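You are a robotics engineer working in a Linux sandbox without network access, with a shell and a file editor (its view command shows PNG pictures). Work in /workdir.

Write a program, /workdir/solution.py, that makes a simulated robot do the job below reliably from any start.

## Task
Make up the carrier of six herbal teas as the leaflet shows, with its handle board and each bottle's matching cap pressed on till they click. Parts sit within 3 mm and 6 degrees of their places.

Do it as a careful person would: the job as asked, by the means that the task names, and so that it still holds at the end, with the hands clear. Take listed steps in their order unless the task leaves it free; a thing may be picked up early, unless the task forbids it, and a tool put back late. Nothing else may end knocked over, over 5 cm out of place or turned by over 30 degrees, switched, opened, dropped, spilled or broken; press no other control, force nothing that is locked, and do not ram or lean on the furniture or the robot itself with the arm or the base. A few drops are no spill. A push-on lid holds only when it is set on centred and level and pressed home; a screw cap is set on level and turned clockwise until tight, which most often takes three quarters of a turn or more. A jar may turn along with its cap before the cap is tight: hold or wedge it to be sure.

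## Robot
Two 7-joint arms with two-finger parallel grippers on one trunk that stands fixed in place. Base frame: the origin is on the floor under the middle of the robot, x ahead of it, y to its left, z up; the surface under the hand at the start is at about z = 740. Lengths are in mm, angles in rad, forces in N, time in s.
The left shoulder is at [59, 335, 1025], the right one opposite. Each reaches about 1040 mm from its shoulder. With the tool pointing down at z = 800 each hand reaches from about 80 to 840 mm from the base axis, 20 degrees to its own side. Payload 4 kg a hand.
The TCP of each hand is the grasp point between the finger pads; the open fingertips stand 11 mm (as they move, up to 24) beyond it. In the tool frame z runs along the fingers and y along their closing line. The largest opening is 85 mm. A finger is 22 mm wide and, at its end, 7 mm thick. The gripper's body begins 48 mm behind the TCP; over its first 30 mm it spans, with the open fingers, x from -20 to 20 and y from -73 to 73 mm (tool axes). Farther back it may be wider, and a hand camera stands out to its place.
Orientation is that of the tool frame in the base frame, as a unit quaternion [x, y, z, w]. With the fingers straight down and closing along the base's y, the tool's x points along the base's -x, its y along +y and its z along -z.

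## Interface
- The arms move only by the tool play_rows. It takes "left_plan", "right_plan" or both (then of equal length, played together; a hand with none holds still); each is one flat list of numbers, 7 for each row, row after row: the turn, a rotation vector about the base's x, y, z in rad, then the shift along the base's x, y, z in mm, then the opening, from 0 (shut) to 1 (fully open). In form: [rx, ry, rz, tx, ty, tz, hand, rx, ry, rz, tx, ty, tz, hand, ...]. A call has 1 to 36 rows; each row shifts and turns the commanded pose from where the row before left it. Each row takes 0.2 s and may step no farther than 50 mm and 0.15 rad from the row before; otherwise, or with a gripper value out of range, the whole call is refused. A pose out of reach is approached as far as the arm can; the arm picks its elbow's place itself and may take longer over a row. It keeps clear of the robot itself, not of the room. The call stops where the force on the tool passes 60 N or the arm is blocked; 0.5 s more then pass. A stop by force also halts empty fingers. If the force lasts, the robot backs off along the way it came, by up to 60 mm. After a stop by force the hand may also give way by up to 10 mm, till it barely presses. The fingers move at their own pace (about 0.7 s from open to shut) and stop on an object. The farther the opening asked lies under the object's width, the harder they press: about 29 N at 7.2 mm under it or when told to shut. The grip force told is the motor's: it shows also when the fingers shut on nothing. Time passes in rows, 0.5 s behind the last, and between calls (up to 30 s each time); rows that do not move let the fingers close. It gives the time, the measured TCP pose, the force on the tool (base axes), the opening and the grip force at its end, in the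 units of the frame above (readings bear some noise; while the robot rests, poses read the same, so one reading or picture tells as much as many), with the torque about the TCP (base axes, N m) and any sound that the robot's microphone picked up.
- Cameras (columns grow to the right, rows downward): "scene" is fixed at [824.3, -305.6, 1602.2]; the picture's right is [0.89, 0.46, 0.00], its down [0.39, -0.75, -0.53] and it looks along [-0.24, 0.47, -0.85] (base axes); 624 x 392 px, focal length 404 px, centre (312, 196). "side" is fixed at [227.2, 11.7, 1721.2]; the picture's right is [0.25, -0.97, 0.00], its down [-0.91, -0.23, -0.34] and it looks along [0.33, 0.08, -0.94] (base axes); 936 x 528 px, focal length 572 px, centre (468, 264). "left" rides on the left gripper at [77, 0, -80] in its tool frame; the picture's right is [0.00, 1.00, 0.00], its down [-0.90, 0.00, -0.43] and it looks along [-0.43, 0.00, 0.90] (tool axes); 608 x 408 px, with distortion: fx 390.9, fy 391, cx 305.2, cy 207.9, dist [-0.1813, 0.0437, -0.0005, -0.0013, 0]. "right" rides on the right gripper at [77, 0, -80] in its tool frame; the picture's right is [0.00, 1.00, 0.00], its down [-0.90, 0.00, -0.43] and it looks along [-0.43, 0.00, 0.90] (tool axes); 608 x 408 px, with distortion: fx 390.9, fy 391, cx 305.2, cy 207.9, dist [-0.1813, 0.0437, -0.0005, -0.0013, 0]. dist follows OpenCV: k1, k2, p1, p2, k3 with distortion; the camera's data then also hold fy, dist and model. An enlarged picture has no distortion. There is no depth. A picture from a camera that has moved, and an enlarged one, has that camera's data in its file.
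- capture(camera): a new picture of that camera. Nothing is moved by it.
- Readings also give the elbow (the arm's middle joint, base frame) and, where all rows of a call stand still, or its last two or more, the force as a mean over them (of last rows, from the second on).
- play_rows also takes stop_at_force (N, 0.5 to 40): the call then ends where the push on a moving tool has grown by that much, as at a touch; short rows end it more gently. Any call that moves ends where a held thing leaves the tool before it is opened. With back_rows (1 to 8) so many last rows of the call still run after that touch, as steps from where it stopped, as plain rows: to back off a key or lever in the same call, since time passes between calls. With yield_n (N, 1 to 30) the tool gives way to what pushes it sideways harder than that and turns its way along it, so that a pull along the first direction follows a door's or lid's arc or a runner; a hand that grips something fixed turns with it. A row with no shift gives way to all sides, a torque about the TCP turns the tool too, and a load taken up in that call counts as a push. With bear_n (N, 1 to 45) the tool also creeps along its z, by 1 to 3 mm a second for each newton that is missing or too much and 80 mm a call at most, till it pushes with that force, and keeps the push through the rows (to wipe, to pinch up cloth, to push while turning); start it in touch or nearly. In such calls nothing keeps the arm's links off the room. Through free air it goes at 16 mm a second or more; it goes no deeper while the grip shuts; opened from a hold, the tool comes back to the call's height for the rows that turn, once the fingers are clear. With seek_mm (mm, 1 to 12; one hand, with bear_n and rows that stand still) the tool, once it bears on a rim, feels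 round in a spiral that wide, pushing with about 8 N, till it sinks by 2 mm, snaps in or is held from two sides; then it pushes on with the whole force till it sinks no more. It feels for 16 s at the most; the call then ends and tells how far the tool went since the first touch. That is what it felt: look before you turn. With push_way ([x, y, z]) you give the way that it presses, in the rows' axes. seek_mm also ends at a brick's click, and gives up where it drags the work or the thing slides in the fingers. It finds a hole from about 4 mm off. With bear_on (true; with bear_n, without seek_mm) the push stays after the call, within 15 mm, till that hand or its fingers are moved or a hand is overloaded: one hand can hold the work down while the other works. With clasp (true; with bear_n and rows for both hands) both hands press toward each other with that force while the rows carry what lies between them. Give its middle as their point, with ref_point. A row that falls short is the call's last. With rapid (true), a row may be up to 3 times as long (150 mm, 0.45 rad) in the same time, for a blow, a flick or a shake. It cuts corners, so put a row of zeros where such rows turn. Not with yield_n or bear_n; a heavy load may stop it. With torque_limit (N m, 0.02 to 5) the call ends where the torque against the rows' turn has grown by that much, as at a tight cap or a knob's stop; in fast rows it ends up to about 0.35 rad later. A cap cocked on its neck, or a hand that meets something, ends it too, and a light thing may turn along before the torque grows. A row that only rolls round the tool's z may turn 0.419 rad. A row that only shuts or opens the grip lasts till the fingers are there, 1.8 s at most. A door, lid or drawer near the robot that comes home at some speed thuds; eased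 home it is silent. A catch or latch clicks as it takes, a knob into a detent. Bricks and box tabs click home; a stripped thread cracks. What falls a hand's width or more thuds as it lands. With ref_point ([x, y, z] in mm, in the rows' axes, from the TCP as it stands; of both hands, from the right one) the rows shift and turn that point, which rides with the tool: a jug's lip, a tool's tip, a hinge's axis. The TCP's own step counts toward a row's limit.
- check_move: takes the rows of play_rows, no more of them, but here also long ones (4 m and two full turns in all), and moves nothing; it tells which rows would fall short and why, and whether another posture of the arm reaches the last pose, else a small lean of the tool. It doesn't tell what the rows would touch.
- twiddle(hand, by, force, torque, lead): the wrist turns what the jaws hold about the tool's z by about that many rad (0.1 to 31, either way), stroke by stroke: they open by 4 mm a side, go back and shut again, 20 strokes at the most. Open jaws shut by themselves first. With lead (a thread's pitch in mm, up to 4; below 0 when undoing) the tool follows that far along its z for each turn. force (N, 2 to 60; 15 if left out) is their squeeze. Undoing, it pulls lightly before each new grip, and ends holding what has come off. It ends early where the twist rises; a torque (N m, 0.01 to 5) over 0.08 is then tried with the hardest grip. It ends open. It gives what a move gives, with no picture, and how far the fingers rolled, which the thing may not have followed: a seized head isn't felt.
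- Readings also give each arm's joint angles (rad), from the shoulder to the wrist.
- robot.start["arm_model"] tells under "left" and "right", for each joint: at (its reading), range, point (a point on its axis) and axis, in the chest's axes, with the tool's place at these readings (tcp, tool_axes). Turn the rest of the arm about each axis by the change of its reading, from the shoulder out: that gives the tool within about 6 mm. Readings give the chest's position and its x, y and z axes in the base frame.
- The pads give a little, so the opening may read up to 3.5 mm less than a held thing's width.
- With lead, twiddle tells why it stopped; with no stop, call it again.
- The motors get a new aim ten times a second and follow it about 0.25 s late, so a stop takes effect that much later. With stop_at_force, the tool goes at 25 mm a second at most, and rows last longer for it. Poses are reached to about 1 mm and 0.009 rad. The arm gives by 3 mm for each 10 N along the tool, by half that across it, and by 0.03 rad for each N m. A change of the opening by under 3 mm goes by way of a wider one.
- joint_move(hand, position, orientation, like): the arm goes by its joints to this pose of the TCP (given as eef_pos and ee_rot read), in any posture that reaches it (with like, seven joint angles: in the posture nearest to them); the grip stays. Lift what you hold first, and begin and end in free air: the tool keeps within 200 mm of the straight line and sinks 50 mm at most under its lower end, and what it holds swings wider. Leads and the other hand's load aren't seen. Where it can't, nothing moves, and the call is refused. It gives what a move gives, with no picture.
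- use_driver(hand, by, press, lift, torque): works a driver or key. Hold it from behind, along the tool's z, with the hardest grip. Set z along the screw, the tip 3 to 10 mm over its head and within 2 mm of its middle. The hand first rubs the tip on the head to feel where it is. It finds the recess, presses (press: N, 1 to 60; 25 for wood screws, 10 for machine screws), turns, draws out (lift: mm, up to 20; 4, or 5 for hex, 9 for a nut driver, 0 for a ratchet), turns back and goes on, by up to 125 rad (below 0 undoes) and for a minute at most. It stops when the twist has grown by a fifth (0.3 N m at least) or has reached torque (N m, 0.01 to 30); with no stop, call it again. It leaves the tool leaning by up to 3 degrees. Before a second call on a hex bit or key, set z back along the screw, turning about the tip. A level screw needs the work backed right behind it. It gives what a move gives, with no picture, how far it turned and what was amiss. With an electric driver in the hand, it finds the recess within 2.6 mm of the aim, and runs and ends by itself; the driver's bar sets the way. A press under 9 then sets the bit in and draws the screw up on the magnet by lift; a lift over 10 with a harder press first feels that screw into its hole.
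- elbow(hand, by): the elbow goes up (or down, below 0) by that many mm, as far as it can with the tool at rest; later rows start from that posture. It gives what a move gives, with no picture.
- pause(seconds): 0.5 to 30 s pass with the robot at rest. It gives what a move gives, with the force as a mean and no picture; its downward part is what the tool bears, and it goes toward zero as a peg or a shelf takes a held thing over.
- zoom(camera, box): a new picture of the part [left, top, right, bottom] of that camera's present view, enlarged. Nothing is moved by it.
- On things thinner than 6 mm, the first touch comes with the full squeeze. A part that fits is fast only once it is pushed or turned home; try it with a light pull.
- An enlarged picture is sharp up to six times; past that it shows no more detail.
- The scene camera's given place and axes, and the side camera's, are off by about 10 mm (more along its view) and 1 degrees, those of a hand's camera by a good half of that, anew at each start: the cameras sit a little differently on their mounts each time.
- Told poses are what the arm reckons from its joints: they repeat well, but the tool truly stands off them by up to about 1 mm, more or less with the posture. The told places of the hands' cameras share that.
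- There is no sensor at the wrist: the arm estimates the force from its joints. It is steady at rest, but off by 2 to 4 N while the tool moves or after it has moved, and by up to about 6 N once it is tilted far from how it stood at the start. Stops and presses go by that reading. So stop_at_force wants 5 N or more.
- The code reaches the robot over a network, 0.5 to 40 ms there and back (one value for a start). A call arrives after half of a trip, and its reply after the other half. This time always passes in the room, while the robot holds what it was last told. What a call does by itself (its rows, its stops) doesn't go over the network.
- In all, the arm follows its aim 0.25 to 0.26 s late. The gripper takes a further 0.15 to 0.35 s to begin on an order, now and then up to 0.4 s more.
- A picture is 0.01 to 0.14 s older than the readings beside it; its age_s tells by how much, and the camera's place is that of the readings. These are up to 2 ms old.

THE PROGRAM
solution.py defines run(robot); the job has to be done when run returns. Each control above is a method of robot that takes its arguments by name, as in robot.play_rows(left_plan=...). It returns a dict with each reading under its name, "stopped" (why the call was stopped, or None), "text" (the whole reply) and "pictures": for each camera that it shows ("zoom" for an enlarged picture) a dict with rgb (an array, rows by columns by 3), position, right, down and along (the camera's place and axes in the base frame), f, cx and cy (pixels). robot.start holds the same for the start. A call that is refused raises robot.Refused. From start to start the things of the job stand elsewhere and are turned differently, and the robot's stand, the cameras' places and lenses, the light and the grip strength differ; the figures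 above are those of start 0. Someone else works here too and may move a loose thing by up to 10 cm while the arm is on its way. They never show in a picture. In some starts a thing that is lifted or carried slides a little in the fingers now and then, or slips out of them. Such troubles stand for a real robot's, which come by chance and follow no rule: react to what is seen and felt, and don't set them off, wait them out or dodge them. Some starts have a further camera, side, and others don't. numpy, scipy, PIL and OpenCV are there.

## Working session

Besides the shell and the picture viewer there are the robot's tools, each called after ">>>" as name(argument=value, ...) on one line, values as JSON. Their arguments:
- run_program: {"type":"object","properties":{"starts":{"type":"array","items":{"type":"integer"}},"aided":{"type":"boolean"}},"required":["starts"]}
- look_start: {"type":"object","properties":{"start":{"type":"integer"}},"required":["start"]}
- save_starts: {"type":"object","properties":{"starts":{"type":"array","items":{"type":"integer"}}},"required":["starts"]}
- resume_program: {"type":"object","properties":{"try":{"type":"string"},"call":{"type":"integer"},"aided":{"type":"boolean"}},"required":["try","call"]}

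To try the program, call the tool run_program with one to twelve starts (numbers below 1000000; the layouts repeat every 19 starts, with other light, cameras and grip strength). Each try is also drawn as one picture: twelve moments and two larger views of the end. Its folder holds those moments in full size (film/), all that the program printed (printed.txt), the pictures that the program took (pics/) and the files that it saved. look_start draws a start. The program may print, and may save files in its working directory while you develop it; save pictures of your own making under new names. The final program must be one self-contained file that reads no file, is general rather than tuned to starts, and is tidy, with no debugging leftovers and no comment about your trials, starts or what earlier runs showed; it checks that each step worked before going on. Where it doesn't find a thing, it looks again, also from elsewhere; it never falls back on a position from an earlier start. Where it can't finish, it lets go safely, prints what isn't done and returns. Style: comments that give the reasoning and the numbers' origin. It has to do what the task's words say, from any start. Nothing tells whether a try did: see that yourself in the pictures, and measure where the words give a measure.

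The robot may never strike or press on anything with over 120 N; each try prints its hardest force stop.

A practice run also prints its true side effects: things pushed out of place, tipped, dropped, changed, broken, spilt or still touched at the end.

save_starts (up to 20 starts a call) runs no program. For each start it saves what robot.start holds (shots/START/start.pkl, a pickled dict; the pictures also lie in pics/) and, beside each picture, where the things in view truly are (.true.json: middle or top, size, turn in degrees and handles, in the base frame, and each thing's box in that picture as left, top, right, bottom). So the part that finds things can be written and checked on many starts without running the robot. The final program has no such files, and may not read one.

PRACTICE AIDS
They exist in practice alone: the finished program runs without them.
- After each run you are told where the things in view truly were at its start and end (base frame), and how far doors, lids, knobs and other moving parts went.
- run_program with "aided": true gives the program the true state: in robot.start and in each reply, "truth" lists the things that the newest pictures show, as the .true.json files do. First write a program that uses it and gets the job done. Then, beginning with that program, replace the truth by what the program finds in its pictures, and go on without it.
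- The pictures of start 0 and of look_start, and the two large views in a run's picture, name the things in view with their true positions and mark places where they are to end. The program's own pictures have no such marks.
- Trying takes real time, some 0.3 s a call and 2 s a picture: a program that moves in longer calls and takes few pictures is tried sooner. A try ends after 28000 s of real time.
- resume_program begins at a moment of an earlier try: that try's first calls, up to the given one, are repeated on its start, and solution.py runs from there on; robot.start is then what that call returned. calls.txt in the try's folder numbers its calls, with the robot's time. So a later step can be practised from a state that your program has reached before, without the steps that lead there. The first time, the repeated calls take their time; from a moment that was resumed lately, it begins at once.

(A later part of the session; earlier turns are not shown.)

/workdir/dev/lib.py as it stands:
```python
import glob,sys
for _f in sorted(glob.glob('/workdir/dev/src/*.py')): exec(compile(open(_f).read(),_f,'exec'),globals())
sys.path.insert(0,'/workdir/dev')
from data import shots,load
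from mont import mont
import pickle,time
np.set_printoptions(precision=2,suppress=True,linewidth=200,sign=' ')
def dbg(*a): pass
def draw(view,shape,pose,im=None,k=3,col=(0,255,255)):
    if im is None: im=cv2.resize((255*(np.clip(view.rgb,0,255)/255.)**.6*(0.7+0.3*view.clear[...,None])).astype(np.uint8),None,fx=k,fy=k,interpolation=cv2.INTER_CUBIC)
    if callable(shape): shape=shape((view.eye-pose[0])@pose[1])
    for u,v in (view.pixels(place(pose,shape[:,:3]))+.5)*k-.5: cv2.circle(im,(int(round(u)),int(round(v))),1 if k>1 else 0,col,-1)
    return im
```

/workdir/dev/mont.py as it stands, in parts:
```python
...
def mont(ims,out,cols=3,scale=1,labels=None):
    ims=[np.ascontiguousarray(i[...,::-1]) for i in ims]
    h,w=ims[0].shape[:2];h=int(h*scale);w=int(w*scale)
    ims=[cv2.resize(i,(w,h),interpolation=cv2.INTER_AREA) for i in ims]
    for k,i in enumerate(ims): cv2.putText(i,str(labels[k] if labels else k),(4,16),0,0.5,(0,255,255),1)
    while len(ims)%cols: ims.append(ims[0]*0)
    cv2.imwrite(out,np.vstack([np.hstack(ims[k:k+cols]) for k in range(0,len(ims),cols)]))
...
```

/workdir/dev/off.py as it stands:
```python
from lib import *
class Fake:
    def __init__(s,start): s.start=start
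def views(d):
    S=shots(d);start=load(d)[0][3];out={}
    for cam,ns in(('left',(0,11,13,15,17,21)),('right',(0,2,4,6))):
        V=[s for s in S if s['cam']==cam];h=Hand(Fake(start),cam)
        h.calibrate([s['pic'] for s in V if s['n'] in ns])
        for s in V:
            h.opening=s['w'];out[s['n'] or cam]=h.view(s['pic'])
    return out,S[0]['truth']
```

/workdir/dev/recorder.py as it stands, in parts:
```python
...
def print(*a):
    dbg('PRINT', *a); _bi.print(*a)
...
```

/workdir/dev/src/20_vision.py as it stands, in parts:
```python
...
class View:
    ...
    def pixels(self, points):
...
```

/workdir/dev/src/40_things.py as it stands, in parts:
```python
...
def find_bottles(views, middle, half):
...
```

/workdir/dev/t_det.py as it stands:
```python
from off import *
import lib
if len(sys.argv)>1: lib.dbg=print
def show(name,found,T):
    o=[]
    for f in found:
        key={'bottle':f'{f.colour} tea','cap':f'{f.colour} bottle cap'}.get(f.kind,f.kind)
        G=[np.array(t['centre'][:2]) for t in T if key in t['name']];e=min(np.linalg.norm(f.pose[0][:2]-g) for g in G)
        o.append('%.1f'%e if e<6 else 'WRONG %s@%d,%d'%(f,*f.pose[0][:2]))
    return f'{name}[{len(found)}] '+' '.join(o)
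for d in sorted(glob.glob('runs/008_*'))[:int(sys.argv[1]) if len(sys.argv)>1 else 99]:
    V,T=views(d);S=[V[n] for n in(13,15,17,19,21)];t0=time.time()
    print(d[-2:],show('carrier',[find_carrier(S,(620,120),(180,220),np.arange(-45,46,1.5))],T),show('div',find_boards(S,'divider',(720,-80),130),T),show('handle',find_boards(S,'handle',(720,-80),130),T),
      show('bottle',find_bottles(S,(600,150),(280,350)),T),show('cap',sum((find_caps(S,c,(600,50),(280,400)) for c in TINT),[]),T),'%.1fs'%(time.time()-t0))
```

```bash
cd /workdir; cat dev/aided1.py; cat dev/collect1.py | head -150; cat dev/data.py dev/load.py dev/mont.py
```

```text
import numpy as np, pickle
from scipy.spatial.transform import Rotation as Rot
def tool(yaw,tilt,roll=0):
    return (Rot.from_euler('z',yaw,degrees=True)*Rot.from_euler('y',-tilt,degrees=True)*Rot.from_euler('x',180+roll,degrees=True)).as_matrix()
class Arm:
    def __init__(s,robot,side):
        s.robot=robot;s.side=side;s.grip=1.0;s.note(robot.start);s.log=[]
    def note(s,r):
        s.r=r;s.p=np.array(r[s.side+'_eef_pos']);s.R=Rot.from_quat(r[s.side+'_ee_rot']).as_matrix();s.f=np.array(r[s.side+'_force']);s.w=r[s.side+'_opening']
    def rows(s,rows,**k):
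        for i in range(0,len(rows),36):
            r=s.robot.play_rows(**{s.side+'_plan':[float(x) for row in rows[i:i+36] for x in row]},**k);s.note(r)
            if r['stopped']: break
        return r
    def go(s,p=None,R=None,grip=None,step=35,hold=1,**k):
        p=s.p if p is None else np.array(p,float);R=s.R if R is None else R
        if grip is not None:s.grip=grip
        rv=Rot.from_matrix(R@s.R.T).as_rotvec();d=p-s.p
        n=int(max(1,np.ceil(np.linalg.norm(d)/step),np.ceil(np.linalg.norm(rv)/0.14)))
        r=s.rows([[*(rv/n),*(d/n),s.grip]]*n+[[0]*6+[s.grip]]*hold,**k)
        print(s.side,'go',p.round(1),'->',s.p,'rot err',np.degrees(Rot.from_matrix(R@s.R.T).as_rotvec()).round(2),'F',s.f,'w',s.w,'q',r[s.side+'_joint angles'],'elb',r[s.side+'_elbow'],r['stopped'] or '',{k:v for k,v in r.items() if 'sound' in k or 'heard' in k})
        return r
    def shot(s,box=None,tag='',cam=None):
        cam=cam or s.side
        r=s.robot.capture(camera=cam) if box is None else s.robot.zoom(camera=cam,box=box)
        p=dict(r['pictures'][cam if box is None else 'zoom']);p.update(tcp=s.p,R=s.R,tag=tag,w=s.w,cam=cam)
        s.log.append(p);return p
    def look(s,P,rad,tag=''):
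        C=s.p+s.R@np.array([77,0,-80.]);ax=s.R@np.array([[0,1,0],[-.9026,0,-.4305],[-.4305,0,.9026]]).T
        d=(np.array(P)-C)@ax;x=d[:2]/d[2];r2=x@x;k=1-.1813*r2+.0437*r2*r2
        u,v=305.2+390.9*x[0]*k,207.9+391*x[1]*k;h=max(34,391*rad/d[2]);w=h*608/408
        u=np.clip(u,w,608-w);v=np.clip(v,h,408-h)
        return s.shot([float(max(0,u-w)),float(max(0,v-h)),float(min(608,u+w)),float(min(408,v+h))],tag)
    def aim(s,P,yaw,tilt,dist):
        R=tool(yaw,tilt);C=np.array(P)-R@np.array([-.4305,0,.9026])*dist
        return s.go(C-R@np.array([77,0,-80.]),R)
def tip(w): return 10.5+np.sqrt(57.15**2-(w/2-5)**2)-43.04
def run(robot):
    L=Arm(robot,'left');Rr=Arm(robot,'right')
    try: job(robot,L,Rr)
    finally: pickle.dump(L.log+Rr.log,open('log.pkl','wb'))
def truth(robot,name,near=None,cam='scene'):
    r=robot.capture(camera=cam)
    T=[t for t in r['truth'] if name in t['name']]
    if near is not None:
        T.sort(key=lambda t:np.linalg.norm(np.array(t['centre'])[:2]-near[:2]));T=T[:1]
    for t in T: print('   TRUTH',t['name'],t['centre'],t['yaw'],t['tilt'],t['foot_top_z'])
    return T
def down(A,dz,force,step=2.5,**k):
    n=int(np.ceil(dz/step));r=A.rows([[0,0,0,0,0,-dz/n,A.grip]]*n,stop_at_force=force,**k)
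    print('  down',A.p,A.f,A.w,r['stopped'],[l for l in r['text'].split('\n') if l.split(':')[0].split('_')[0].split(' ')[0] not in('left','right','chest','time')]);return r
def grip(A,w):
    A.grip=w/85.;r=A.rows([[0]*6+[A.grip]]*2);print('  grip',A.w,r[A.side+'_grasp_force'],A.f)
def job(robot,L,Rr):
    Z=np.array([0,0,1.])
    Rr.go([500,-300,1050],tool(100,0));Rr.go([520,-300,1050],tool(0,10))
    L.go([480,200,1040],tool(-100,0));L.go([520,150,1000],tool(0,15))
    c=truth(robot,'carrier')[0];C=np.array(c['centre']);yaw=c['yaw']+90
    U=np.array([np.cos(np.radians(yaw)),np.sin(np.radians(yaw)),0]);V=np.cross(Z,U)
    h=np.array(truth(robot,'handle')[0]['centre'])
    R=tool(0,40);p=np.r_[h[:2],914-9]-R[:,2]*(tip(5)-14)
    Rr.go(p+60*Z,R,grip=.3);Rr.shot(tag='hpre');Rr.go(p,step=15);grip(Rr,0);Rr.shot(tag='hgrip')
    offH=Rr.R.T@(np.r_[h[:2],744]-Rr.p)
    Rr.go(p+40*Z,step=10);Rr.go([600,-330,980],tool(45,40));Rr.shot(tag='hheld')
    truth(robot,'handle',cam='right')
    for k,y in enumerate((-35,-75)):
        d=np.array(truth(robot,'divider',np.array([749,y]))[0]['centre'])
        R=tool(0,25);p=np.r_[d[:2],810-9]-R[:,2]*(tip(5)-10)
        L.go(p+70*Z,R,grip=.28);L.shot(tag='dpre');L.go(p,step=15);grip(L,0);L.shot(tag='dgrip')
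        off=L.R.T@(np.r_[d[:2],744]-L.p)
        L.go(p+80*Z,step=10)
        R=tool(yaw,25);g=np.r_[C[:2],0]+V*(30-60*k)
        L.go(g+Z*812-R@off,R,step=20);L.go(g+Z*806-R@off,R);L.go(g+Z*806-R@off,R);L.shot(tag='dover')
        truth(robot,'divider',g,cam='left')
        down(L,18,8,1.5);down(L,48,8)
        grip(L,22);L.go(L.p+80*Z);truth(robot,'divider',g)
    L.go([500,300,1020],tool(0,15))
    R=tool(yaw+90,40);g=np.r_[C[:2],0]
    Rr.go([600,-150,1000],R,step=20)
    Rr.go(g+Z*824-R@offH,R,step=20);Rr.go(g+Z*816-R@offH,R);Rr.go(g+Z*816-R@offH,R);Rr.shot(tag='hover');truth(robot,'handle')
    down(Rr,25,8,1.5);down(Rr,50,8);truth(robot,'handle')
    down(Rr,15,30,1);truth(robot,'handle')
    grip(Rr,25);Rr.go(Rr.p+50*Z);Rr.go([520,-350,1020],tool(45,30));truth(robot,'handle')
    c=truth(robot,'carrier')[0];C=np.array(c['centre'])
    cells={}
    for k,col in enumerate(('yellow','red','green')):
        B=sorted(truth(robot,col+' tea'),key=lambda t:t['centre'][0])
        for b,s in zip(B,(1,-1)):
            tilt=10 if s>0 else 18
            b=np.array(truth(robot,col+' tea',np.array(b['centre']))[0]['centre'])
            R=tool(0,tilt);p=np.r_[b[:2],864-11]-R[:,2]*tip(32)
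            L.go(p+100*Z,R,grip=.6);L.shot(tag='bpre');L.go(p,step=15);grip(L,0);L.shot(tag='bgrip')
            off=L.R.T@(np.r_[b[:2],740]-L.p)
            L.go(p+135*Z,step=15)
            R=tool(yaw,tilt);g=np.r_[C[:2],0]+V*(60-60*k)+U*30*s
            L.go(g+Z*875-R@off+V*(100+60*k)+U*s*8,R,step=20);L.go(g+Z*830-R@off+U*s*8,R,step=20);L.go(g+Z*817-R@off,R);L.go(g+Z*817-R@off,R);L.shot(tag='bover');truth(robot,col+' tea',g,cam='left')
            down(L,25,8,2);down(L,52,8)
            grip(L,46);L.go(L.p+100*Z);cells[col,s]=np.array(truth(robot,col+' tea',g,cam='left')[0]['centre'])
    for k,col in enumerate(('yellow','red','green')):
        B=sorted(truth(robot,col+' bottle cap'),key=lambda t:np.hypot(t['centre'][0]-60,t['centre'][1]-330))
        for b,s in zip(B,(1,-1)):
            tilt=10 if s>0 else 15
            b=np.array(truth(robot,col+' bottle cap',np.array(b['centre']))[0]['centre'])
            R=tool(0,tilt);p=np.r_[b[:2],744.5]-R[:,2]*tip(38)
            L.go([500,50,980],R,grip=.62);L.go(p+100*Z,R);L.shot(tag='cpre');L.go(p,step=15);grip(L,0);L.shot(tag='cgrip')
            off=L.R.T@(np.r_[b[:2],740]-L.p)
            L.go(p+100*Z,step=15);L.go([500,50,980])
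            R=tool(yaw,tilt);g=cells[col,s]*[1,1,0]
            L.go(g+Z*935-R@off,R,step=20);L.go(g+Z*874-R@off,R,step=15);L.go(g+Z*874-R@off,R);L.shot(tag='cover');truth(robot,col+' bottle cap',g,cam='left')
            down(L,20,6,1);down(L,15,30,.7);truth(robot,col+' bottle cap',g,cam='left')
            grip(L,50);L.go(L.p+80*Z);truth(robot,col+' bottle cap',g,cam='left');L.shot(tag='cdone')
    L.go([500,250,1020])
import numpy as np
from scipy.spatial.transform import Rotation as Rot


# ---------------------------------------------------------------- the arms

def tool(yaw, tilt):
    """Tool axes (columns): fingers down, camera on the far side, turned by yaw
    about the vertical, the wrist leaning back by tilt about the closing line."""
    return (Rot.from_euler('z', yaw, degrees=True) * Rot.from_euler('y', -tilt, degrees=True)
            * Rot.from_euler('x', 180, degrees=True)).as_matrix()


def rotvec(R):
    return Rot.from_matrix(R).as_rotvec()


def turn(vector):
    return Rot.from_rotvec(vector).as_matrix()


class Hand:
    """One arm. Rows move the commanded pose, which the robot keeps from call to
    call and follows with a small chance error. So that pose is kept here too:
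    steering by the readings would only add one chance error to the next."""

    def __init__(self, robot, side):
        self.robot, self.side = robot, side
        self.read(robot.start)
        self.aim, self.aim_rot = self.pos.copy(), self.rot.copy()
        self.ask = self.opening
        self.clicked = False
        self.moves = 0

    def read(self, reply):
        s = self.side
        self.pos = np.array(reply[s + '_eef_pos'], float)
        self.rot = Rot.from_quat(reply[s + '_ee_rot']).as_matrix()
        self.force = np.array(reply[s + '_force'], float)
        self.opening = float(reply[s + '_opening'])
        self.joints = reply[s + '_joint angles']
        self.stopped = reply.get('stopped')

    def play(self, steps, **options):
        """Plays (turn, shift) rows; True if they all ran."""
        for k in range(0, len(steps), 36):
            part = steps[k:k + 36]
            grip = min(1.0, self.ask / 85.0)
            plan = [float(v) for spin, shift in part for v in (*spin, *shift, grip)]
            reply = self.robot.play_rows(**{self.side + '_plan': plan}, **options)
            self.read(reply)
            self.clicked |= any(line.startswith('heard') and ('snap' in line or 'click' in line)
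                                for line in reply['text'].splitlines())
            if self.stopped:
                # After a touch the aim stays on the rows' line, else it is the reading.
                way = sum(np.asarray(shift, float) for _, shift in part)
                if 'line' in self.stopped and np.any(way) and not any(np.any(s) for s, _ in part):
                    self.aim = self.aim + way * ((self.pos - self.aim) @ way) / (way @ way)
                else:
                    self.aim, self.aim_rot = self.pos.copy(), self.rot.copy()
                self.moves = 1
                return False
            for spin, shift in part:
                self.aim = self.aim + shift
                self.aim_rot = turn(spin) @ self.aim_rot
        return True

    def steps_to(self, start, start_rot, goal, goal_rot, pace):
        """Rows along a straight line, eased at both ends; the limits are 50 mm and 0.15 rad."""
        shift, spin = goal - start, rotvec(goal_rot @ start_rot.T)
        rows = max(np.linalg.norm(shift) / pace, np.linalg.norm(spin) / (pace * 0.003))
        share = np.ones(int(np.ceil(rows + 1.0)) if rows > 0.4 else 1)
        if len(share) > 2:
            share[[0, -1]] = 0.5
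        return [(spin * s, shift * s) for s in share / share.sum()]

    def go(self, *poses, opening=None, pace=45.0, **options):
        """Goes through free air by straight legs; a pose is a place or (place, axes)."""
        if opening is not None:
            self.ask = opening
        steps, at, at_rot = [], self.aim, self.aim_rot
        for pose in poses:
            goal, goal_rot = pose if isinstance(pose, tuple) else (pose, at_rot)
            goal = np.asarray(goal, float)
            steps += self.steps_to(at, at_rot, goal, goal_rot, pace)
            at, at_rot = goal, goal_rot
        if not self.play(steps, **options):
            return False
        if np.linalg.norm(self.pos - at) > 3.0 or np.linalg.norm(rotvec(self.rot @ at_rot.T)) > 0.03:
            self.aim, self.aim_rot = self.pos.copy(), self.rot.copy()
            return False
        # The kept aim began as one reading: a running mean of the later ones trues it.
        self.moves += 1
        share = max(0.12, 1.0 / (self.moves + 1))
        self.aim = self.aim + share * (self.pos - self.aim)
        self.aim_rot = turn(share * rotvec(self.rot @ self.aim_rot.T)) @ self.aim_rot
        return True

    def feel(self, shift, force, pace):
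        """Moves by shift, pace mm a row, until a touch; True if it touched."""
        n = max(1, int(np.ceil(np.linalg.norm(shift) / pace)))
        return not self.play([(np.zeros(3), np.asarray(shift, float) / n)] * n, stop_at_force=force)

    def grip(self, opening):
        self.ask = opening
        self.play([(np.zeros(3), np.zeros(3))] * 2)
UP=np.array([0,0,1.])
def camat(P,yaw,tilt):
    R=tool(yaw,tilt);return (np.array(P,float)-R@np.array([77,0,-80.]),R)
def run(robot):
    L,R=Hand(robot,'left'),Hand(robot,'right')
    def shot(h): robot.capture(camera=h.side)
    def go(h,*p,**k):
        ok=h.go(*p,**k)
        dbg(h.side,ok,h.pos-h.aim,h.joints)
    s=1 if R.joints[6]>0 else -1
    go(R,([480,-220,1030],tool(90*s,5)));shot(R)
    go(R,camat([560,-100,1120],0,15));shot(R)
    go(R,camat([700,-100,1150],0,25));shot(R)
    go(R,camat([700,-250,1100],45,35));shot(R)
    go(R,([480,-380,1030],tool(0,15)))
    s=-1 if L.joints[6]>0 else 1
    go(L,([480,150,1030],tool(90*s,5)));shot(L)
    for P in ([500,310,1150],[700,310,1150],[700,80,1150],[700,-100,1150],[500,-60,1150]):
        go(L,camat(P,0,25));shot(L)
    go(L,camat([560,100,1100],0,8));shot(L)
    robot.capture(camera='scene')
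    T=robot.start['truth']
    def get(n): return [np.array(t['centre']) for t in T if n in t['name']]
    c=get('carrier')[0];go(L,camat([c[0],c[1],1030],0,25));shot(L)
    for b in get('tea')[1::3]:
        go(L,([b[0]-4,min(b[1],390),985],tool(0,14)),opening=50);shot(L)
    go(L,([500,100,985],tool(0,14)))
    for b in get('cap')[1::4]:
        if b[0]>620: continue
        go(L,([b[0]-4,b[1],985],tool(0,12)),([b[0]-4,b[1],870],tool(0,12)),opening=52);shot(L);go(L,[b[0]-4,b[1],985])
    go(L,([743,-20,975],tool(0,25)),opening=24);shot(L)
    go(L,([743,-20,880],tool(0,25)),opening=24);shot(L)
    go(L,[743,-20,975],[500,250,1000])
    go(R,([738,-115,985],tool(0,42)),opening=24);shot(R)
    go(R,([738,-170,985],tool(0,42)),opening=24);shot(R)


# ---- development only: records every call
import cv2 as _cv, pickle as _pk, builtins as _bi, traceback as _tb
_LOG = open('log.txt', 'w')
class _Rec:
    def __init__(s, robot):
        s._r = robot; s.Refused = robot.Refused; s.start = robot.start; s.f = open('rec.pkl', 'wb'); s.n = 0; s._dump('start', {}, robot.start)
    def _dump(s, name, k, r):
import sys,glob,pickle,numpy as np,cv2
sys.path.insert(0,'/workdir/dev')
from load import load
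from scipy.spatial.transform import Rotation as Rot
def shots(d):
    """list of dicts: n, cam, pic, tcp, R, opening, truth"""
    out=[];last={}
    for n,name,k,r in load(d):
        if 'left_eef_pos' in r: last=r
        for c,p in r.get('pictures',{}).items():
            cam=k.get('camera',c)
            e=dict(n=n,cam=cam,pic=p,truth=r.get('truth'),zoom=c=='zoom')
            if cam in('left','right'):
                e.update(tcp=np.array(last[cam+'_eef_pos']),R=Rot.from_quat(last[cam+'_ee_rot']).as_matrix(),w=last[cam+'_opening'])
            out.append(e)
    return out
import pickle,cv2,glob,numpy as np
def load(d):
    out=[];f=open(d+'/rec.pkl','rb')
    while True:
        try: n,name,k,r=pickle.load(f)
        except Exception: break
        for c,p in r.get('pictures',{}).items(): p['rgb']=cv2.imdecode(np.frombuffer(p['rgb'],np.uint8),1)
        out.append((n,name,k,r))
    return out
import sys,pickle,cv2,numpy as np
def mont(ims,out,cols=3,scale=1,labels=None):
    ims=[np.ascontiguousarray(i[...,::-1]) for i in ims]
    h,w=ims[0].shape[:2];h=int(h*scale);w=int(w*scale)
    ims=[cv2.resize(i,(w,h),interpolation=cv2.INTER_AREA) for i in ims]
    for k,i in enumerate(ims): cv2.putText(i,str(labels[k] if labels else k),(4,16),0,0.5,(0,255,255),1)
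    while len(ims)%cols: ims.append(ims[0]*0)
    cv2.imwrite(out,np.vstack([np.hstack(ims[k:k+cols]) for k in range(0,len(ims),cols)]))
if __name__=='__main__':
    L=pickle.load(open(sys.argv[1],'rb'));idx=eval(sys.argv[2]);idx=[i for i in idx if i<len(L)]
    g=float(sys.argv[5]) if len(sys.argv)>5 else 1
    mont([(255*(L[i]['rgb']/255.)**g).astype(np.uint8) for i in idx],'v/m.png',int(sys.argv[3]) if len(sys.argv)>3 else 3,float(sys.argv[4]) if len(sys.argv)>4 else 1,[f"{i} {L[i].get('tag','')}" for i in idx]);print(len(L))
```

View /workdir/start0/pics/000_side.png

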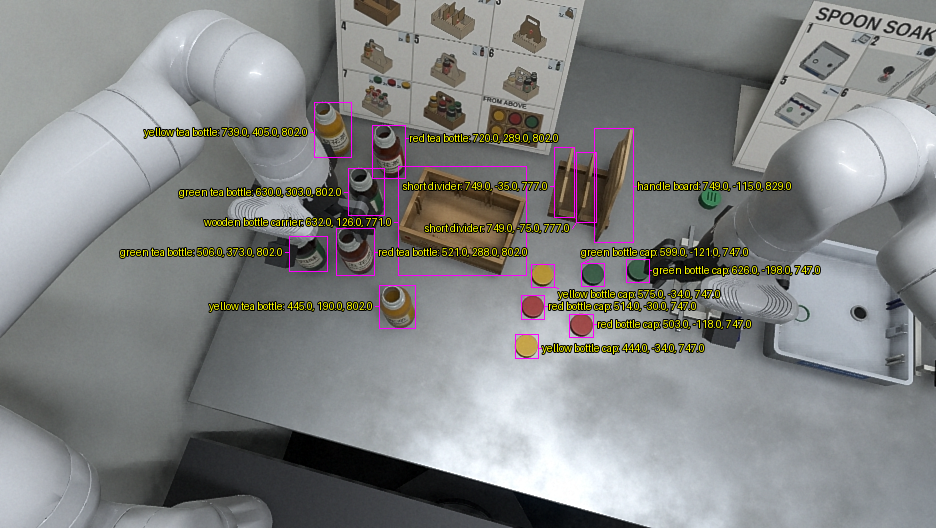

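```bash
cd /workdir; python dev/t_det.py 10 2>&1 | grep -v "cap?\|divider?\|handle?\|carrier?" | awk '/bottle\?/ { if ($0 ~ / 0\.[5-9][0-9] (0\.[5-9]|1\.0)/) print; next} {print}' | cut -c1-220
```

```text
calib left 0.9887152777777778 [ 5.23  3.76 -5.99] [ 0.97  1.    1.02]
calib right 1.0 [-2.95 -0.61  3.88] [ 0.98  1.    1.02]
bottle? [ 459.65  211.32  741.62] 0.93 1.00 {'yellow': 0.79, 'red': 0.0, 'green': 0.0, 'wood': 0.51, 'grey': 0.05}
bottle? [ 537.96  289.9   740.55] 0.92 1.00 {'yellow': 0.0, 'red': 0.05, 'green': 0.11, 'wood': 0.17, 'grey': 0.51}
bottle? [ 608.81  374.8   740.02] 0.91 0.99 {'yellow': 0.0, 'red': 0.92, 'green': 0.0, 'wood': 0.01, 'grey': 0.0}
bottle? [ 803.84  372.48  740.59] 0.91 1.00 {'yellow': 0.91, 'red': 0.0, 'green': 0.0, 'wood': 0.52, 'grey': 0.0}
bottle? [ 710.11  313.53  740.3 ] 0.91 0.89 {'yellow': 0.0, 'red': 0.94, 'green': 0.0, 'wood': 0.02, 'grey': 0.0}
bottle? [ 534.72  173.25  741.04] 0.90 1.00 {'yellow': 0.03, 'red': 0.01, 'green': 0.2, 'wood': 0.31, 'grey': 0.2}
22 carrier[1] 0.1 div[2] 0.2 0.3 handle[1] 0.6 bottle[6] 0.5 0.1 0.5 0.4 0.3 0.5 cap[6] 0.4 1.3 0.2 0.8 1.1 0.9 7.5s
calib left 0.9930915371329879 [ 2.55 -4.27 -3.18] [ 0.97  1.01  1.02]
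calib right 0.9987113402061856 [ 0.87  2.02 -4.43] [ 0.95  1.02  1.03]
bottle? [ 469.08  276.99  739.39] 0.91 1.00 {'yellow': 0.99, 'red': 0.0, 'green': 0.0, 'wood': 0.54, 'grey': 0.0}
bottle? [ 448.74  364.96  739.44] 0.91 1.00 {'yellow': 0.0, 'red': 0.02, 'green': 0.0, 'wood': 0.26, 'grey': 0.52}
bottle? [ 641.93  428.13  740.18] 0.88 0.71 {'yellow': 0.0, 'red': 0.87, 'green': 0.0, 'wood': 0.02, 'grey': 0.0}
bottle? [ 726.91  390.3   739.72] 0.88 1.00 {'yellow': 0.86, 'red': 0.0, 'green': 0.0, 'wood': 0.31, 'grey': 0.08}
bottle? [ 570.17  302.18  740.75] 0.87 0.63 {'yellow': 0.0, 'red': 0.09, 'green': 0.18, 'wood': 0.33, 'grey': 0.27}
bottle? [ 702.84  290.46  741.44] 0.86 1.00 {'yellow': 0.0, 'red': 0.86, 'green': 0.0, 'wood': 0.06, 'grey': 0.0}
23 carrier[1] 0.5 div[2] 0.5 0.5 handle[1] 0.5 bottle[6] 1.4 1.6 0.3 0.5 0.9 1.2 cap[6] 0.5 1.4 0.4 0.8 1.2 1.2 5.4s
calib left 0.988562091503268 [ -0.69   3.06 -10.95] [ 1.01  1.02  0.97]
calib right 0.9987437185929648 [-8.14 -2.33  0.84] [ 1.01  1.01  0.98]
bottle? [ 452.02  229.51  740.83] 0.92 1.00 {'yellow': 0.88, 'red': 0.0, 'green': 0.0, 'wood': 0.5, 'grey': 0.0}
bottle? [ 549.82  246.82  740.27] 0.92 1.00 {'yellow': 0.0, 'red': 0.0, 'green': 0.29, 'wood': 0.25, 'grey': 0.27}
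bottle? [ 470.1   361.7   739.19] 0.91 0.99 {'yellow': 0.0, 'red': 0.0, 'green': 0.2, 'wood': 0.15, 'grey': 0.52}
bottle? [ 629.38  420.38  740.15] 0.90 1.00 {'yellow': 0.0, 'red': 0.89, 'green': 0.0, 'wood': 0.05, 'grey': 0.0}
bottle? [ 723.77  288.61  740.16] 0.88 1.00 {'yellow': 0.0, 'red': 0.88, 'green': 0.0, 'wood': 0.04, 'grey': 0.0}
bottle? [ 725.51  406.24  739.9 ] 0.88 1.00 {'yellow': 0.93, 'red': 0.0, 'green': 0.0, 'wood': 0.34, 'grey': 0.0}
25 carrier[1] 0.6 div[2] 0.5 0.6 handle[1] 1.1 bottle[6] 0.5 0.8 0.5 0.9 0.6 0.7 cap[6] 1.2 0.5 0.5 0.2 0.4 0.7 7.0s
calib left 0.998272884283247 [ 1.81 -0.98 -5.13] [ 0.95  1.    1.05]
calib right 1.0 [ 5.49  4.44 -5.47] [ 0.93  1.    1.07]
bottle? [ 484.58  240.99  739.76] 0.93 1.00 {'yellow': 0.94, 'red': 0.0, 'green': 0.0, 'wood': 0.46, 'grey': 0.0}
bottle? [ 514.35  335.05  740.67] 0.92 1.00 {'yellow': 0.03, 'red': 0.06, 'green': 0.18, 'wood': 0.22, 'grey': 0.31}
bottle? [ 763.23  174.95  740.9 ] 0.91 0.76 {'yellow': 0.0, 'red': 0.77, 'green': 0.0, 'wood': 0.18, 'grey': 0.0}
bottle? [ 637.76  401.2   740.07] 0.90 1.00 {'yellow': 0.0, 'red': 0.9, 'green': 0.0, 'wood': 0.02, 'grey': 0.0}
bottle? [ 745.04  409.08  740.25] 0.85 1.00 {'yellow': 0.88, 'red': 0.0, 'green': 0.0, 'wood': 0.4, 'grey': 0.0}
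bottle? [ 707.78  297.63  740.56] 0.85 0.97 {'yellow': 0.0, 'red': 0.05, 'green': 0.54, 'wood': 0.11, 'grey': 0.14}
27 carrier[1] 1.6 div[2] 2.0 1.8 handle[1] 1.4 bottle[6] 1.7 1.2 1.7 1.1 1.4 2.0 cap[6] 2.2 1.4 1.2 1.5 1.7 1.2 6.4s
calib left 0.998158379373849 [ 0.17  4.18  3.62] [ 0.97  1.01  1.02]
calib right 0.9981343283582089 [-5.52 -1.12 16.62] [ 0.98  1.    1.01]
bottle? [ 447.69  352.91  740.02] 0.90 0.99 {'yellow': 0.0, 'red': 0.05, 'green': 0.0, 'wood': 0.17, 'grey': 0.6}
bottle? [ 622.36  365.84  741.39] 0.88 0.99 {'yellow': 0.0, 'red': 0.88, 'green': 0.0, 'wood': 0.04, 'grey': 0.03}
bottle? [ 533.59  287.36  741.15] 0.88 0.93 {'yellow': 0.86, 'red': 0.0, 'green': 0.0, 'wood': 0.61, 'grey': 0.0}
bottle? [ 724.81  414.55  740.24] 0.86 1.00 {'yellow': 0.68, 'red': 0.0, 'green': 0.0, 'wood': 0.38, 'grey': 0.18}
bottle? [ 712.01  332.74  741.69] 0.85 1.00 {'yellow': 0.0, 'red': 0.96, 'green': 0.0, 'wood': 0.02, 'grey': 0.0}
bottle? [ 614.51  282.47  741.48] 0.82 0.96 {'yellow': 0.02, 'red': 0.2, 'green': 0.14, 'wood': 0.28, 'grey': 0.17}
28 carrier[1] 0.6 div[2] 0.5 0.3 handle[1] 0.7 bottle[6] 0.5 1.0 0.7 0.3 0.7 0.8 cap[6] 0.9 0.3 0.1 0.4 1.1 0.4 4.7s
calib left 0.9901477832512315 [-5.55  5.44 -5.15] [ 0.99  1.01  0.99]
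calib right 1.0 [-1.05  2.05  0.94] [ 0.99  1.01  1.  ]
bottle? [ 452.67  230.18  739.7 ] 0.92 1.00 {'yellow': 0.99, 'red': 0.0, 'green': 0.0, 'wood': 0.44, 'grey': 0.0}
bottle? [ 438.78  333.8   739.74] 0.91 1.00 {'yellow': 0.05, 'red': 0.0, 'green': 0.0, 'wood': 0.2, 'grey': 0.57}
bottle? [ 615.69  366.32  740.5 ] 0.90 1.00 {'yellow': 0.0, 'red': 0.92, 'green': 0.0, 'wood': 0.01, 'grey': 0.0}
bottle? [ 741.4   384.9   739.66] 0.88 1.00 {'yellow': 0.85, 'red': 0.0, 'green': 0.0, 'wood': 0.29, 'grey': 0.08}
bottle? [ 737.88  275.49  740.53] 0.87 0.99 {'yellow': 0.0, 'red': 0.87, 'green': 0.0, 'wood': 0.06, 'grey': 0.0}
29 carrier[1] 0.8 div[2] 0.5 0.2 handle[1] 0.8 bottle[5] 1.1 0.3 0.7 1.2 0.5 cap[6] 0.3 1.0 0.3 0.2 1.0 1.2 4.6s
calib left 0.9981785063752276 [-1.37  0.17  4.31] [ 0.99  1.01  0.99]
calib right 0.9961340206185567 [ 0.46  4.35 -2.55] [ 0.99  1.01  0.99]
bottle? [ 575.87  370.82  740.78] 0.91 0.84 {'yellow': 0.0, 'red': 0.11, 'green': 0.18, 'wood': 0.13, 'grey': 0.4}
bottle? [ 665.82  382.47  740.71] 0.91 0.90 {'yellow': 0.0, 'red': 0.89, 'green': 0.0, 'wood': 0.05, 'grey': 0.0}
bottle? [ 540.51  241.44  740.94] 0.91 0.98 {'yellow': 0.92, 'red': 0.0, 'green': 0.0, 'wood': 0.46, 'grey': 0.0}
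bottle? [ 632.35  281.19  739.84] 0.91 0.81 {'yellow': 0.01, 'red': 0.07, 'green': 0.21, 'wood': 0.37, 'grey': 0.2}
bottle? [ 717.22  304.94  739.35] 0.90 1.00 {'yellow': 0.0, 'red': 0.98, 'green': 0.0, 'wood': 0.0, 'grey': 0.0}
bottle? [ 742.92  406.15  739.71] 0.89 1.00 {'yellow': 0.71, 'red': 0.0, 'green': 0.0, 'wood': 0.36, 'grey': 0.17}
30 carrier[1] 0.9 div[2] 0.8 0.7 handle[1] 0.8 bottle[6] 1.3 0.9 0.7 0.6 1.2 1.0 cap[6] 0.3 0.7 1.1 1.4 0.9 0.9 4.5s
calib left 0.9918300653594772 [  4.56  -2.71 -13.23] [ 0.93  1.    1.06]
calib right 0.9948979591836735 [-5.13  1.12 15.63] [ 0.96  0.99  1.05]
bottle? [ 514.9   297.9   740.84] 0.92 1.00 {'yellow': 0.0, 'red': 0.05, 'green': 0.32, 'wood': 0.11, 'grey': 0.38}
bottle? [ 615.54  388.51  739.99] 0.90 1.00 {'yellow': 0.0, 'red': 0.89, 'green': 0.0, 'wood': 0.03, 'grey': 0.0}
bottle? [ 408.93  184.56  738.97] 0.90 1.00 {'yellow': 0.91, 'red': 0.0, 'green': 0.0, 'wood': 0.46, 'grey': 0.0}
bottle? [ 716.11  412.59  739.51] 0.88 1.00 {'yellow': 0.76, 'red': 0.0, 'green': 0.0, 'wood': 0.29, 'grey': 0.16}
bottle? [ 707.17  326.54  740.86] 0.88 0.96 {'yellow': 0.0, 'red': 0.86, 'green': 0.0, 'wood': 0.03, 'grey': 0.0}
bottle? [ 540.62  167.86  741.02] 0.87 0.97 {'yellow': 0.0, 'red': 0.01, 'green': 0.26, 'wood': 0.23, 'grey': 0.3}
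33 carrier[1] 2.4 div[2] 2.2 2.4 handle[1] 1.2 bottle[6] 2.1 2.5 4.0 2.9 2.5 2.9 cap[6] 2.1 2.6 2.0 2.4 1.8 2.1 5.9s
calib left 1.0 [-4.89 -5.7  11.9 ] [ 0.94  1.01  1.06]
calib right 0.9926470588235294 [-3.95 -6.81 -8.84] [ 0.88  1.02  1.1 ]
bottle? [ 788.08  240.93  739.97] 0.91 0.94 {'yellow': 0.0, 'red': 0.88, 'green': 0.0, 'wood': 0.04, 'grey': 0.0}
bottle? [ 538.3   295.91  740.36] 0.91 0.99 {'yellow': 0.82, 'red': 0.0, 'green': 0.0, 'wood': 0.69, 'grey': 0.0}
bottle? [ 673.61  292.94  739.89] 0.91 0.91 {'yellow': 0.0, 'red': 0.05, 'green': 0.26, 'wood': 0.24, 'grey': 0.25}
bottle? [ 737.09  383.2   739.16] 0.90 1.00 {'yellow': 0.99, 'red': 0.0, 'green': 0.0, 'wood': 0.44, 'grey': 0.0}
bottle? [ 630.65  386.03  739.93] 0.90 0.99 {'yellow': 0.0, 'red': 0.86, 'green': 0.0, 'wood': 0.01, 'grey': 0.06}
bottle? [ 509.78  385.24  739.58] 0.89 1.00 {'yellow': 0.0, 'red': 0.0, 'green': 0.35, 'wood': 0.14, 'grey': 0.43}
35 carrier[1] 0.6 div[2] 0.3 0.4 handle[1] 0.7 bottle[6] 1.1 0.8 0.3 0.7 1.1 0.6 cap[5] 0.4 1.0 0.8 0.6 0.9 6.0s
calib left 0.9887152777777778 [-1.46  8.36 -0.34] [ 0.94  1.02  1.03]
calib right 1.0 [ 0.84 -1.02 -2.28] [ 0.96  1.01  1.03]
bottle? [ 468.15  211.7   741.14] 0.94 1.00 {'yellow': 0.97, 'red': 0.0, 'green': 0.0, 'wood': 0.52, 'grey': 0.0}
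bottle? [ 399.76  324.01  739.61] 0.93 1.00 {'yellow': 0.0, 'red': 0.05, 'green': 0.0, 'wood': 0.12, 'grey': 0.74}
bottle? [ 623.61  316.27  740.66] 0.89 0.98 {'yellow': 0.0, 'red': 0.07, 'green': 0.11, 'wood': 0.31, 'grey': 0.3}
bottle? [ 735.28  292.78  740.78] 0.89 1.00 {'yellow': 0.0, 'red': 0.97, 'green': 0.0, 'wood': 0.0, 'grey': 0.0}
bottle? [ 745.82  387.87  740.09] 0.89 1.00 {'yellow': 0.77, 'red': 0.07, 'green': 0.0, 'wood': 0.37, 'grey': 0.09}
bottle? [ 656.46  405.87  740.58] 0.88 0.91 {'yellow': 0.0, 'red': 0.86, 'green': 0.0, 'wood': 0.06, 'grey': 0.0}
36 carrier[1] 0.3 div[2] 0.7 0.7 handle[1] 1.2 bottle[5] 0.7 0.8 1.2 0.5 1.0 cap[6] 0.6 0.6 1.0 1.0 1.2 1.5 6.4s
```

```bash
cd /workdir; cat > dev/t_b.py <<'E'
from off import *
import lib
lib.dbg=print
for d in sys.argv[1:]:
    V,T=views(d);S=[V[n] for n in(13,15,17,19,21)]
    print([(t['name'][:5],t['centre']) for t in T if 'tea' in t['name']])
    find_bottles(S,(600,150),(280,350))
E
python dev/t_b.py runs/008_start29 | cut -c1-200 | head -20
```

```text
calib left 0.9901477832512315 [-5.55  5.44 -5.15] [ 0.99  1.01  0.99]
calib right 1.0 [-1.05  2.05  0.94] [ 0.99  1.01  1.  ]
[('yello', [452.0, 231.0, 802.0]), ('yello', [741.0, 386.0, 802.0]), ('red t', [738.0, 276.0, 802.0]), ('red t', [616.0, 367.0, 802.0]), ('green', [539.0, 195.0, 802.0]), ('green', [439.0, 334.0, 802.
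bottle? [ 452.67  230.18  739.7 ] 0.92 1.00 {'yellow': 0.99, 'red': 0.0, 'green': 0.0, 'wood': 0.44, 'grey': 0.0}
bottle? [ 438.78  333.8   739.74] 0.91 1.00 {'yellow': 0.05, 'red': 0.0, 'green': 0.0, 'wood': 0.2, 'grey': 0.57}
bottle? [516.26 -47.57 740.48] 0.90 0.22 {'yellow': 0.0, 'red': 0.0, 'green': 0.29, 'wood': 0.0, 'grey': 0.71}
bottle? [ 615.69  366.32  740.5 ] 0.90 1.00 {'yellow': 0.0, 'red': 0.92, 'green': 0.0, 'wood': 0.01, 'grey': 0.0}
bottle? [ 514.72 -127.83  740.39] 0.89 0.28 {'yellow': 0.04, 'red': 0.0, 'green': 0.0, 'wood': 0.0, 'grey': 0.96}
bottle? [ 741.4   384.9   739.66] 0.88 1.00 {'yellow': 0.85, 'red': 0.0, 'green': 0.0, 'wood': 0.29, 'grey': 0.08}
bottle? [ 737.88  275.49  740.53] 0.87 0.99 {'yellow': 0.0, 'red': 0.87, 'green': 0.0, 'wood': 0.06, 'grey': 0.0}
bottle? [ 507.89    5.87  740.24] 0.84 0.28 {'yellow': 0.0, 'red': 0.12, 'green': 0.07, 'wood': 0.0, 'grey': 0.81}
bottle? [ 464.45  261.54  740.4 ] 0.66 0.35 {'yellow': 0.03, 'red': 0.0, 'green': 0.0, 'wood': 0.01, 'grey': 0.86}
bottle? [ 520.95  228.44  741.06] 0.61 0.26 {'yellow': 0.0, 'red': 0.0, 'green': 0.02, 'wood': 0.05, 'grey': 0.88}
bottle? [ 726.9   235.16  739.81] 0.57 0.30 {'yellow': 0.0, 'red': 0.07, 'green': 0.0, 'wood': 0.35, 'grey': 0.5}
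bottle? [ 599.15  237.3   739.61] 0.54 0.22 {'yellow': 0.0, 'red': 0.0, 'green': 0.0, 'wood': 0.02, 'grey': 0.98}
bottle? [ 538.64  194.03  741.24] 0.49 0.76 {'yellow': 0.01, 'red': 0.04, 'green': 0.23, 'wood': 0.32, 'grey': 0.2}
bottle? [625.82 -60.28 740.39] 0.49 0.18 {'yellow': 0.04, 'red': 0.0, 'green': 0.0, 'wood': 0.0, 'grey': 0.95}
bottle? [ 522.86  250.46  739.99] 0.48 0.16 {'yellow': 0.0, 'red': 0.0, 'green': 0.0, 'wood': 0.02, 'grey': 0.91}
bottle? [ 657.87   33.54  740.13] 0.47 0.17 {'yellow': 0.0, 'red': 0.0, 'green': 0.0, 'wood': 0.92, 'grey': 0.08}
bottle? [ 700.55 -112.06  738.78] 0.47 0.22 {'yellow': 0.02, 'red': 0.0, 'green': 0.0, 'wood': 0.88, 'grey': 0.11}
```

```bash
cd /workdir; cat > dev/t_b2.py <<'E'
from off import *
V,T=views('runs/008_start29');S=[V[n] for n in(13,15,17,19,21)]
ims=[]
for v in S[:3]+[S[4]]:
    im=draw(v,bottle_edges,at(538.64,194.03,741.24),k=1)
    im=(255*(np.clip(v.rgb,0,255)/255.)**.7).astype(np.uint8)
    u=v.pixels(np.array([538.64,194.03,865])).astype(int);print(u)
    cv2.circle(im,tuple(int(a) for a in u),35,(0,255,255),1)
    ims.append(im)
mont(ims,'v/m.png',2)
E
python dev/t_b2.py
```

```text
[ 449  151]
[ 443  405]
[ 153  403]
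[ -5 153]
```

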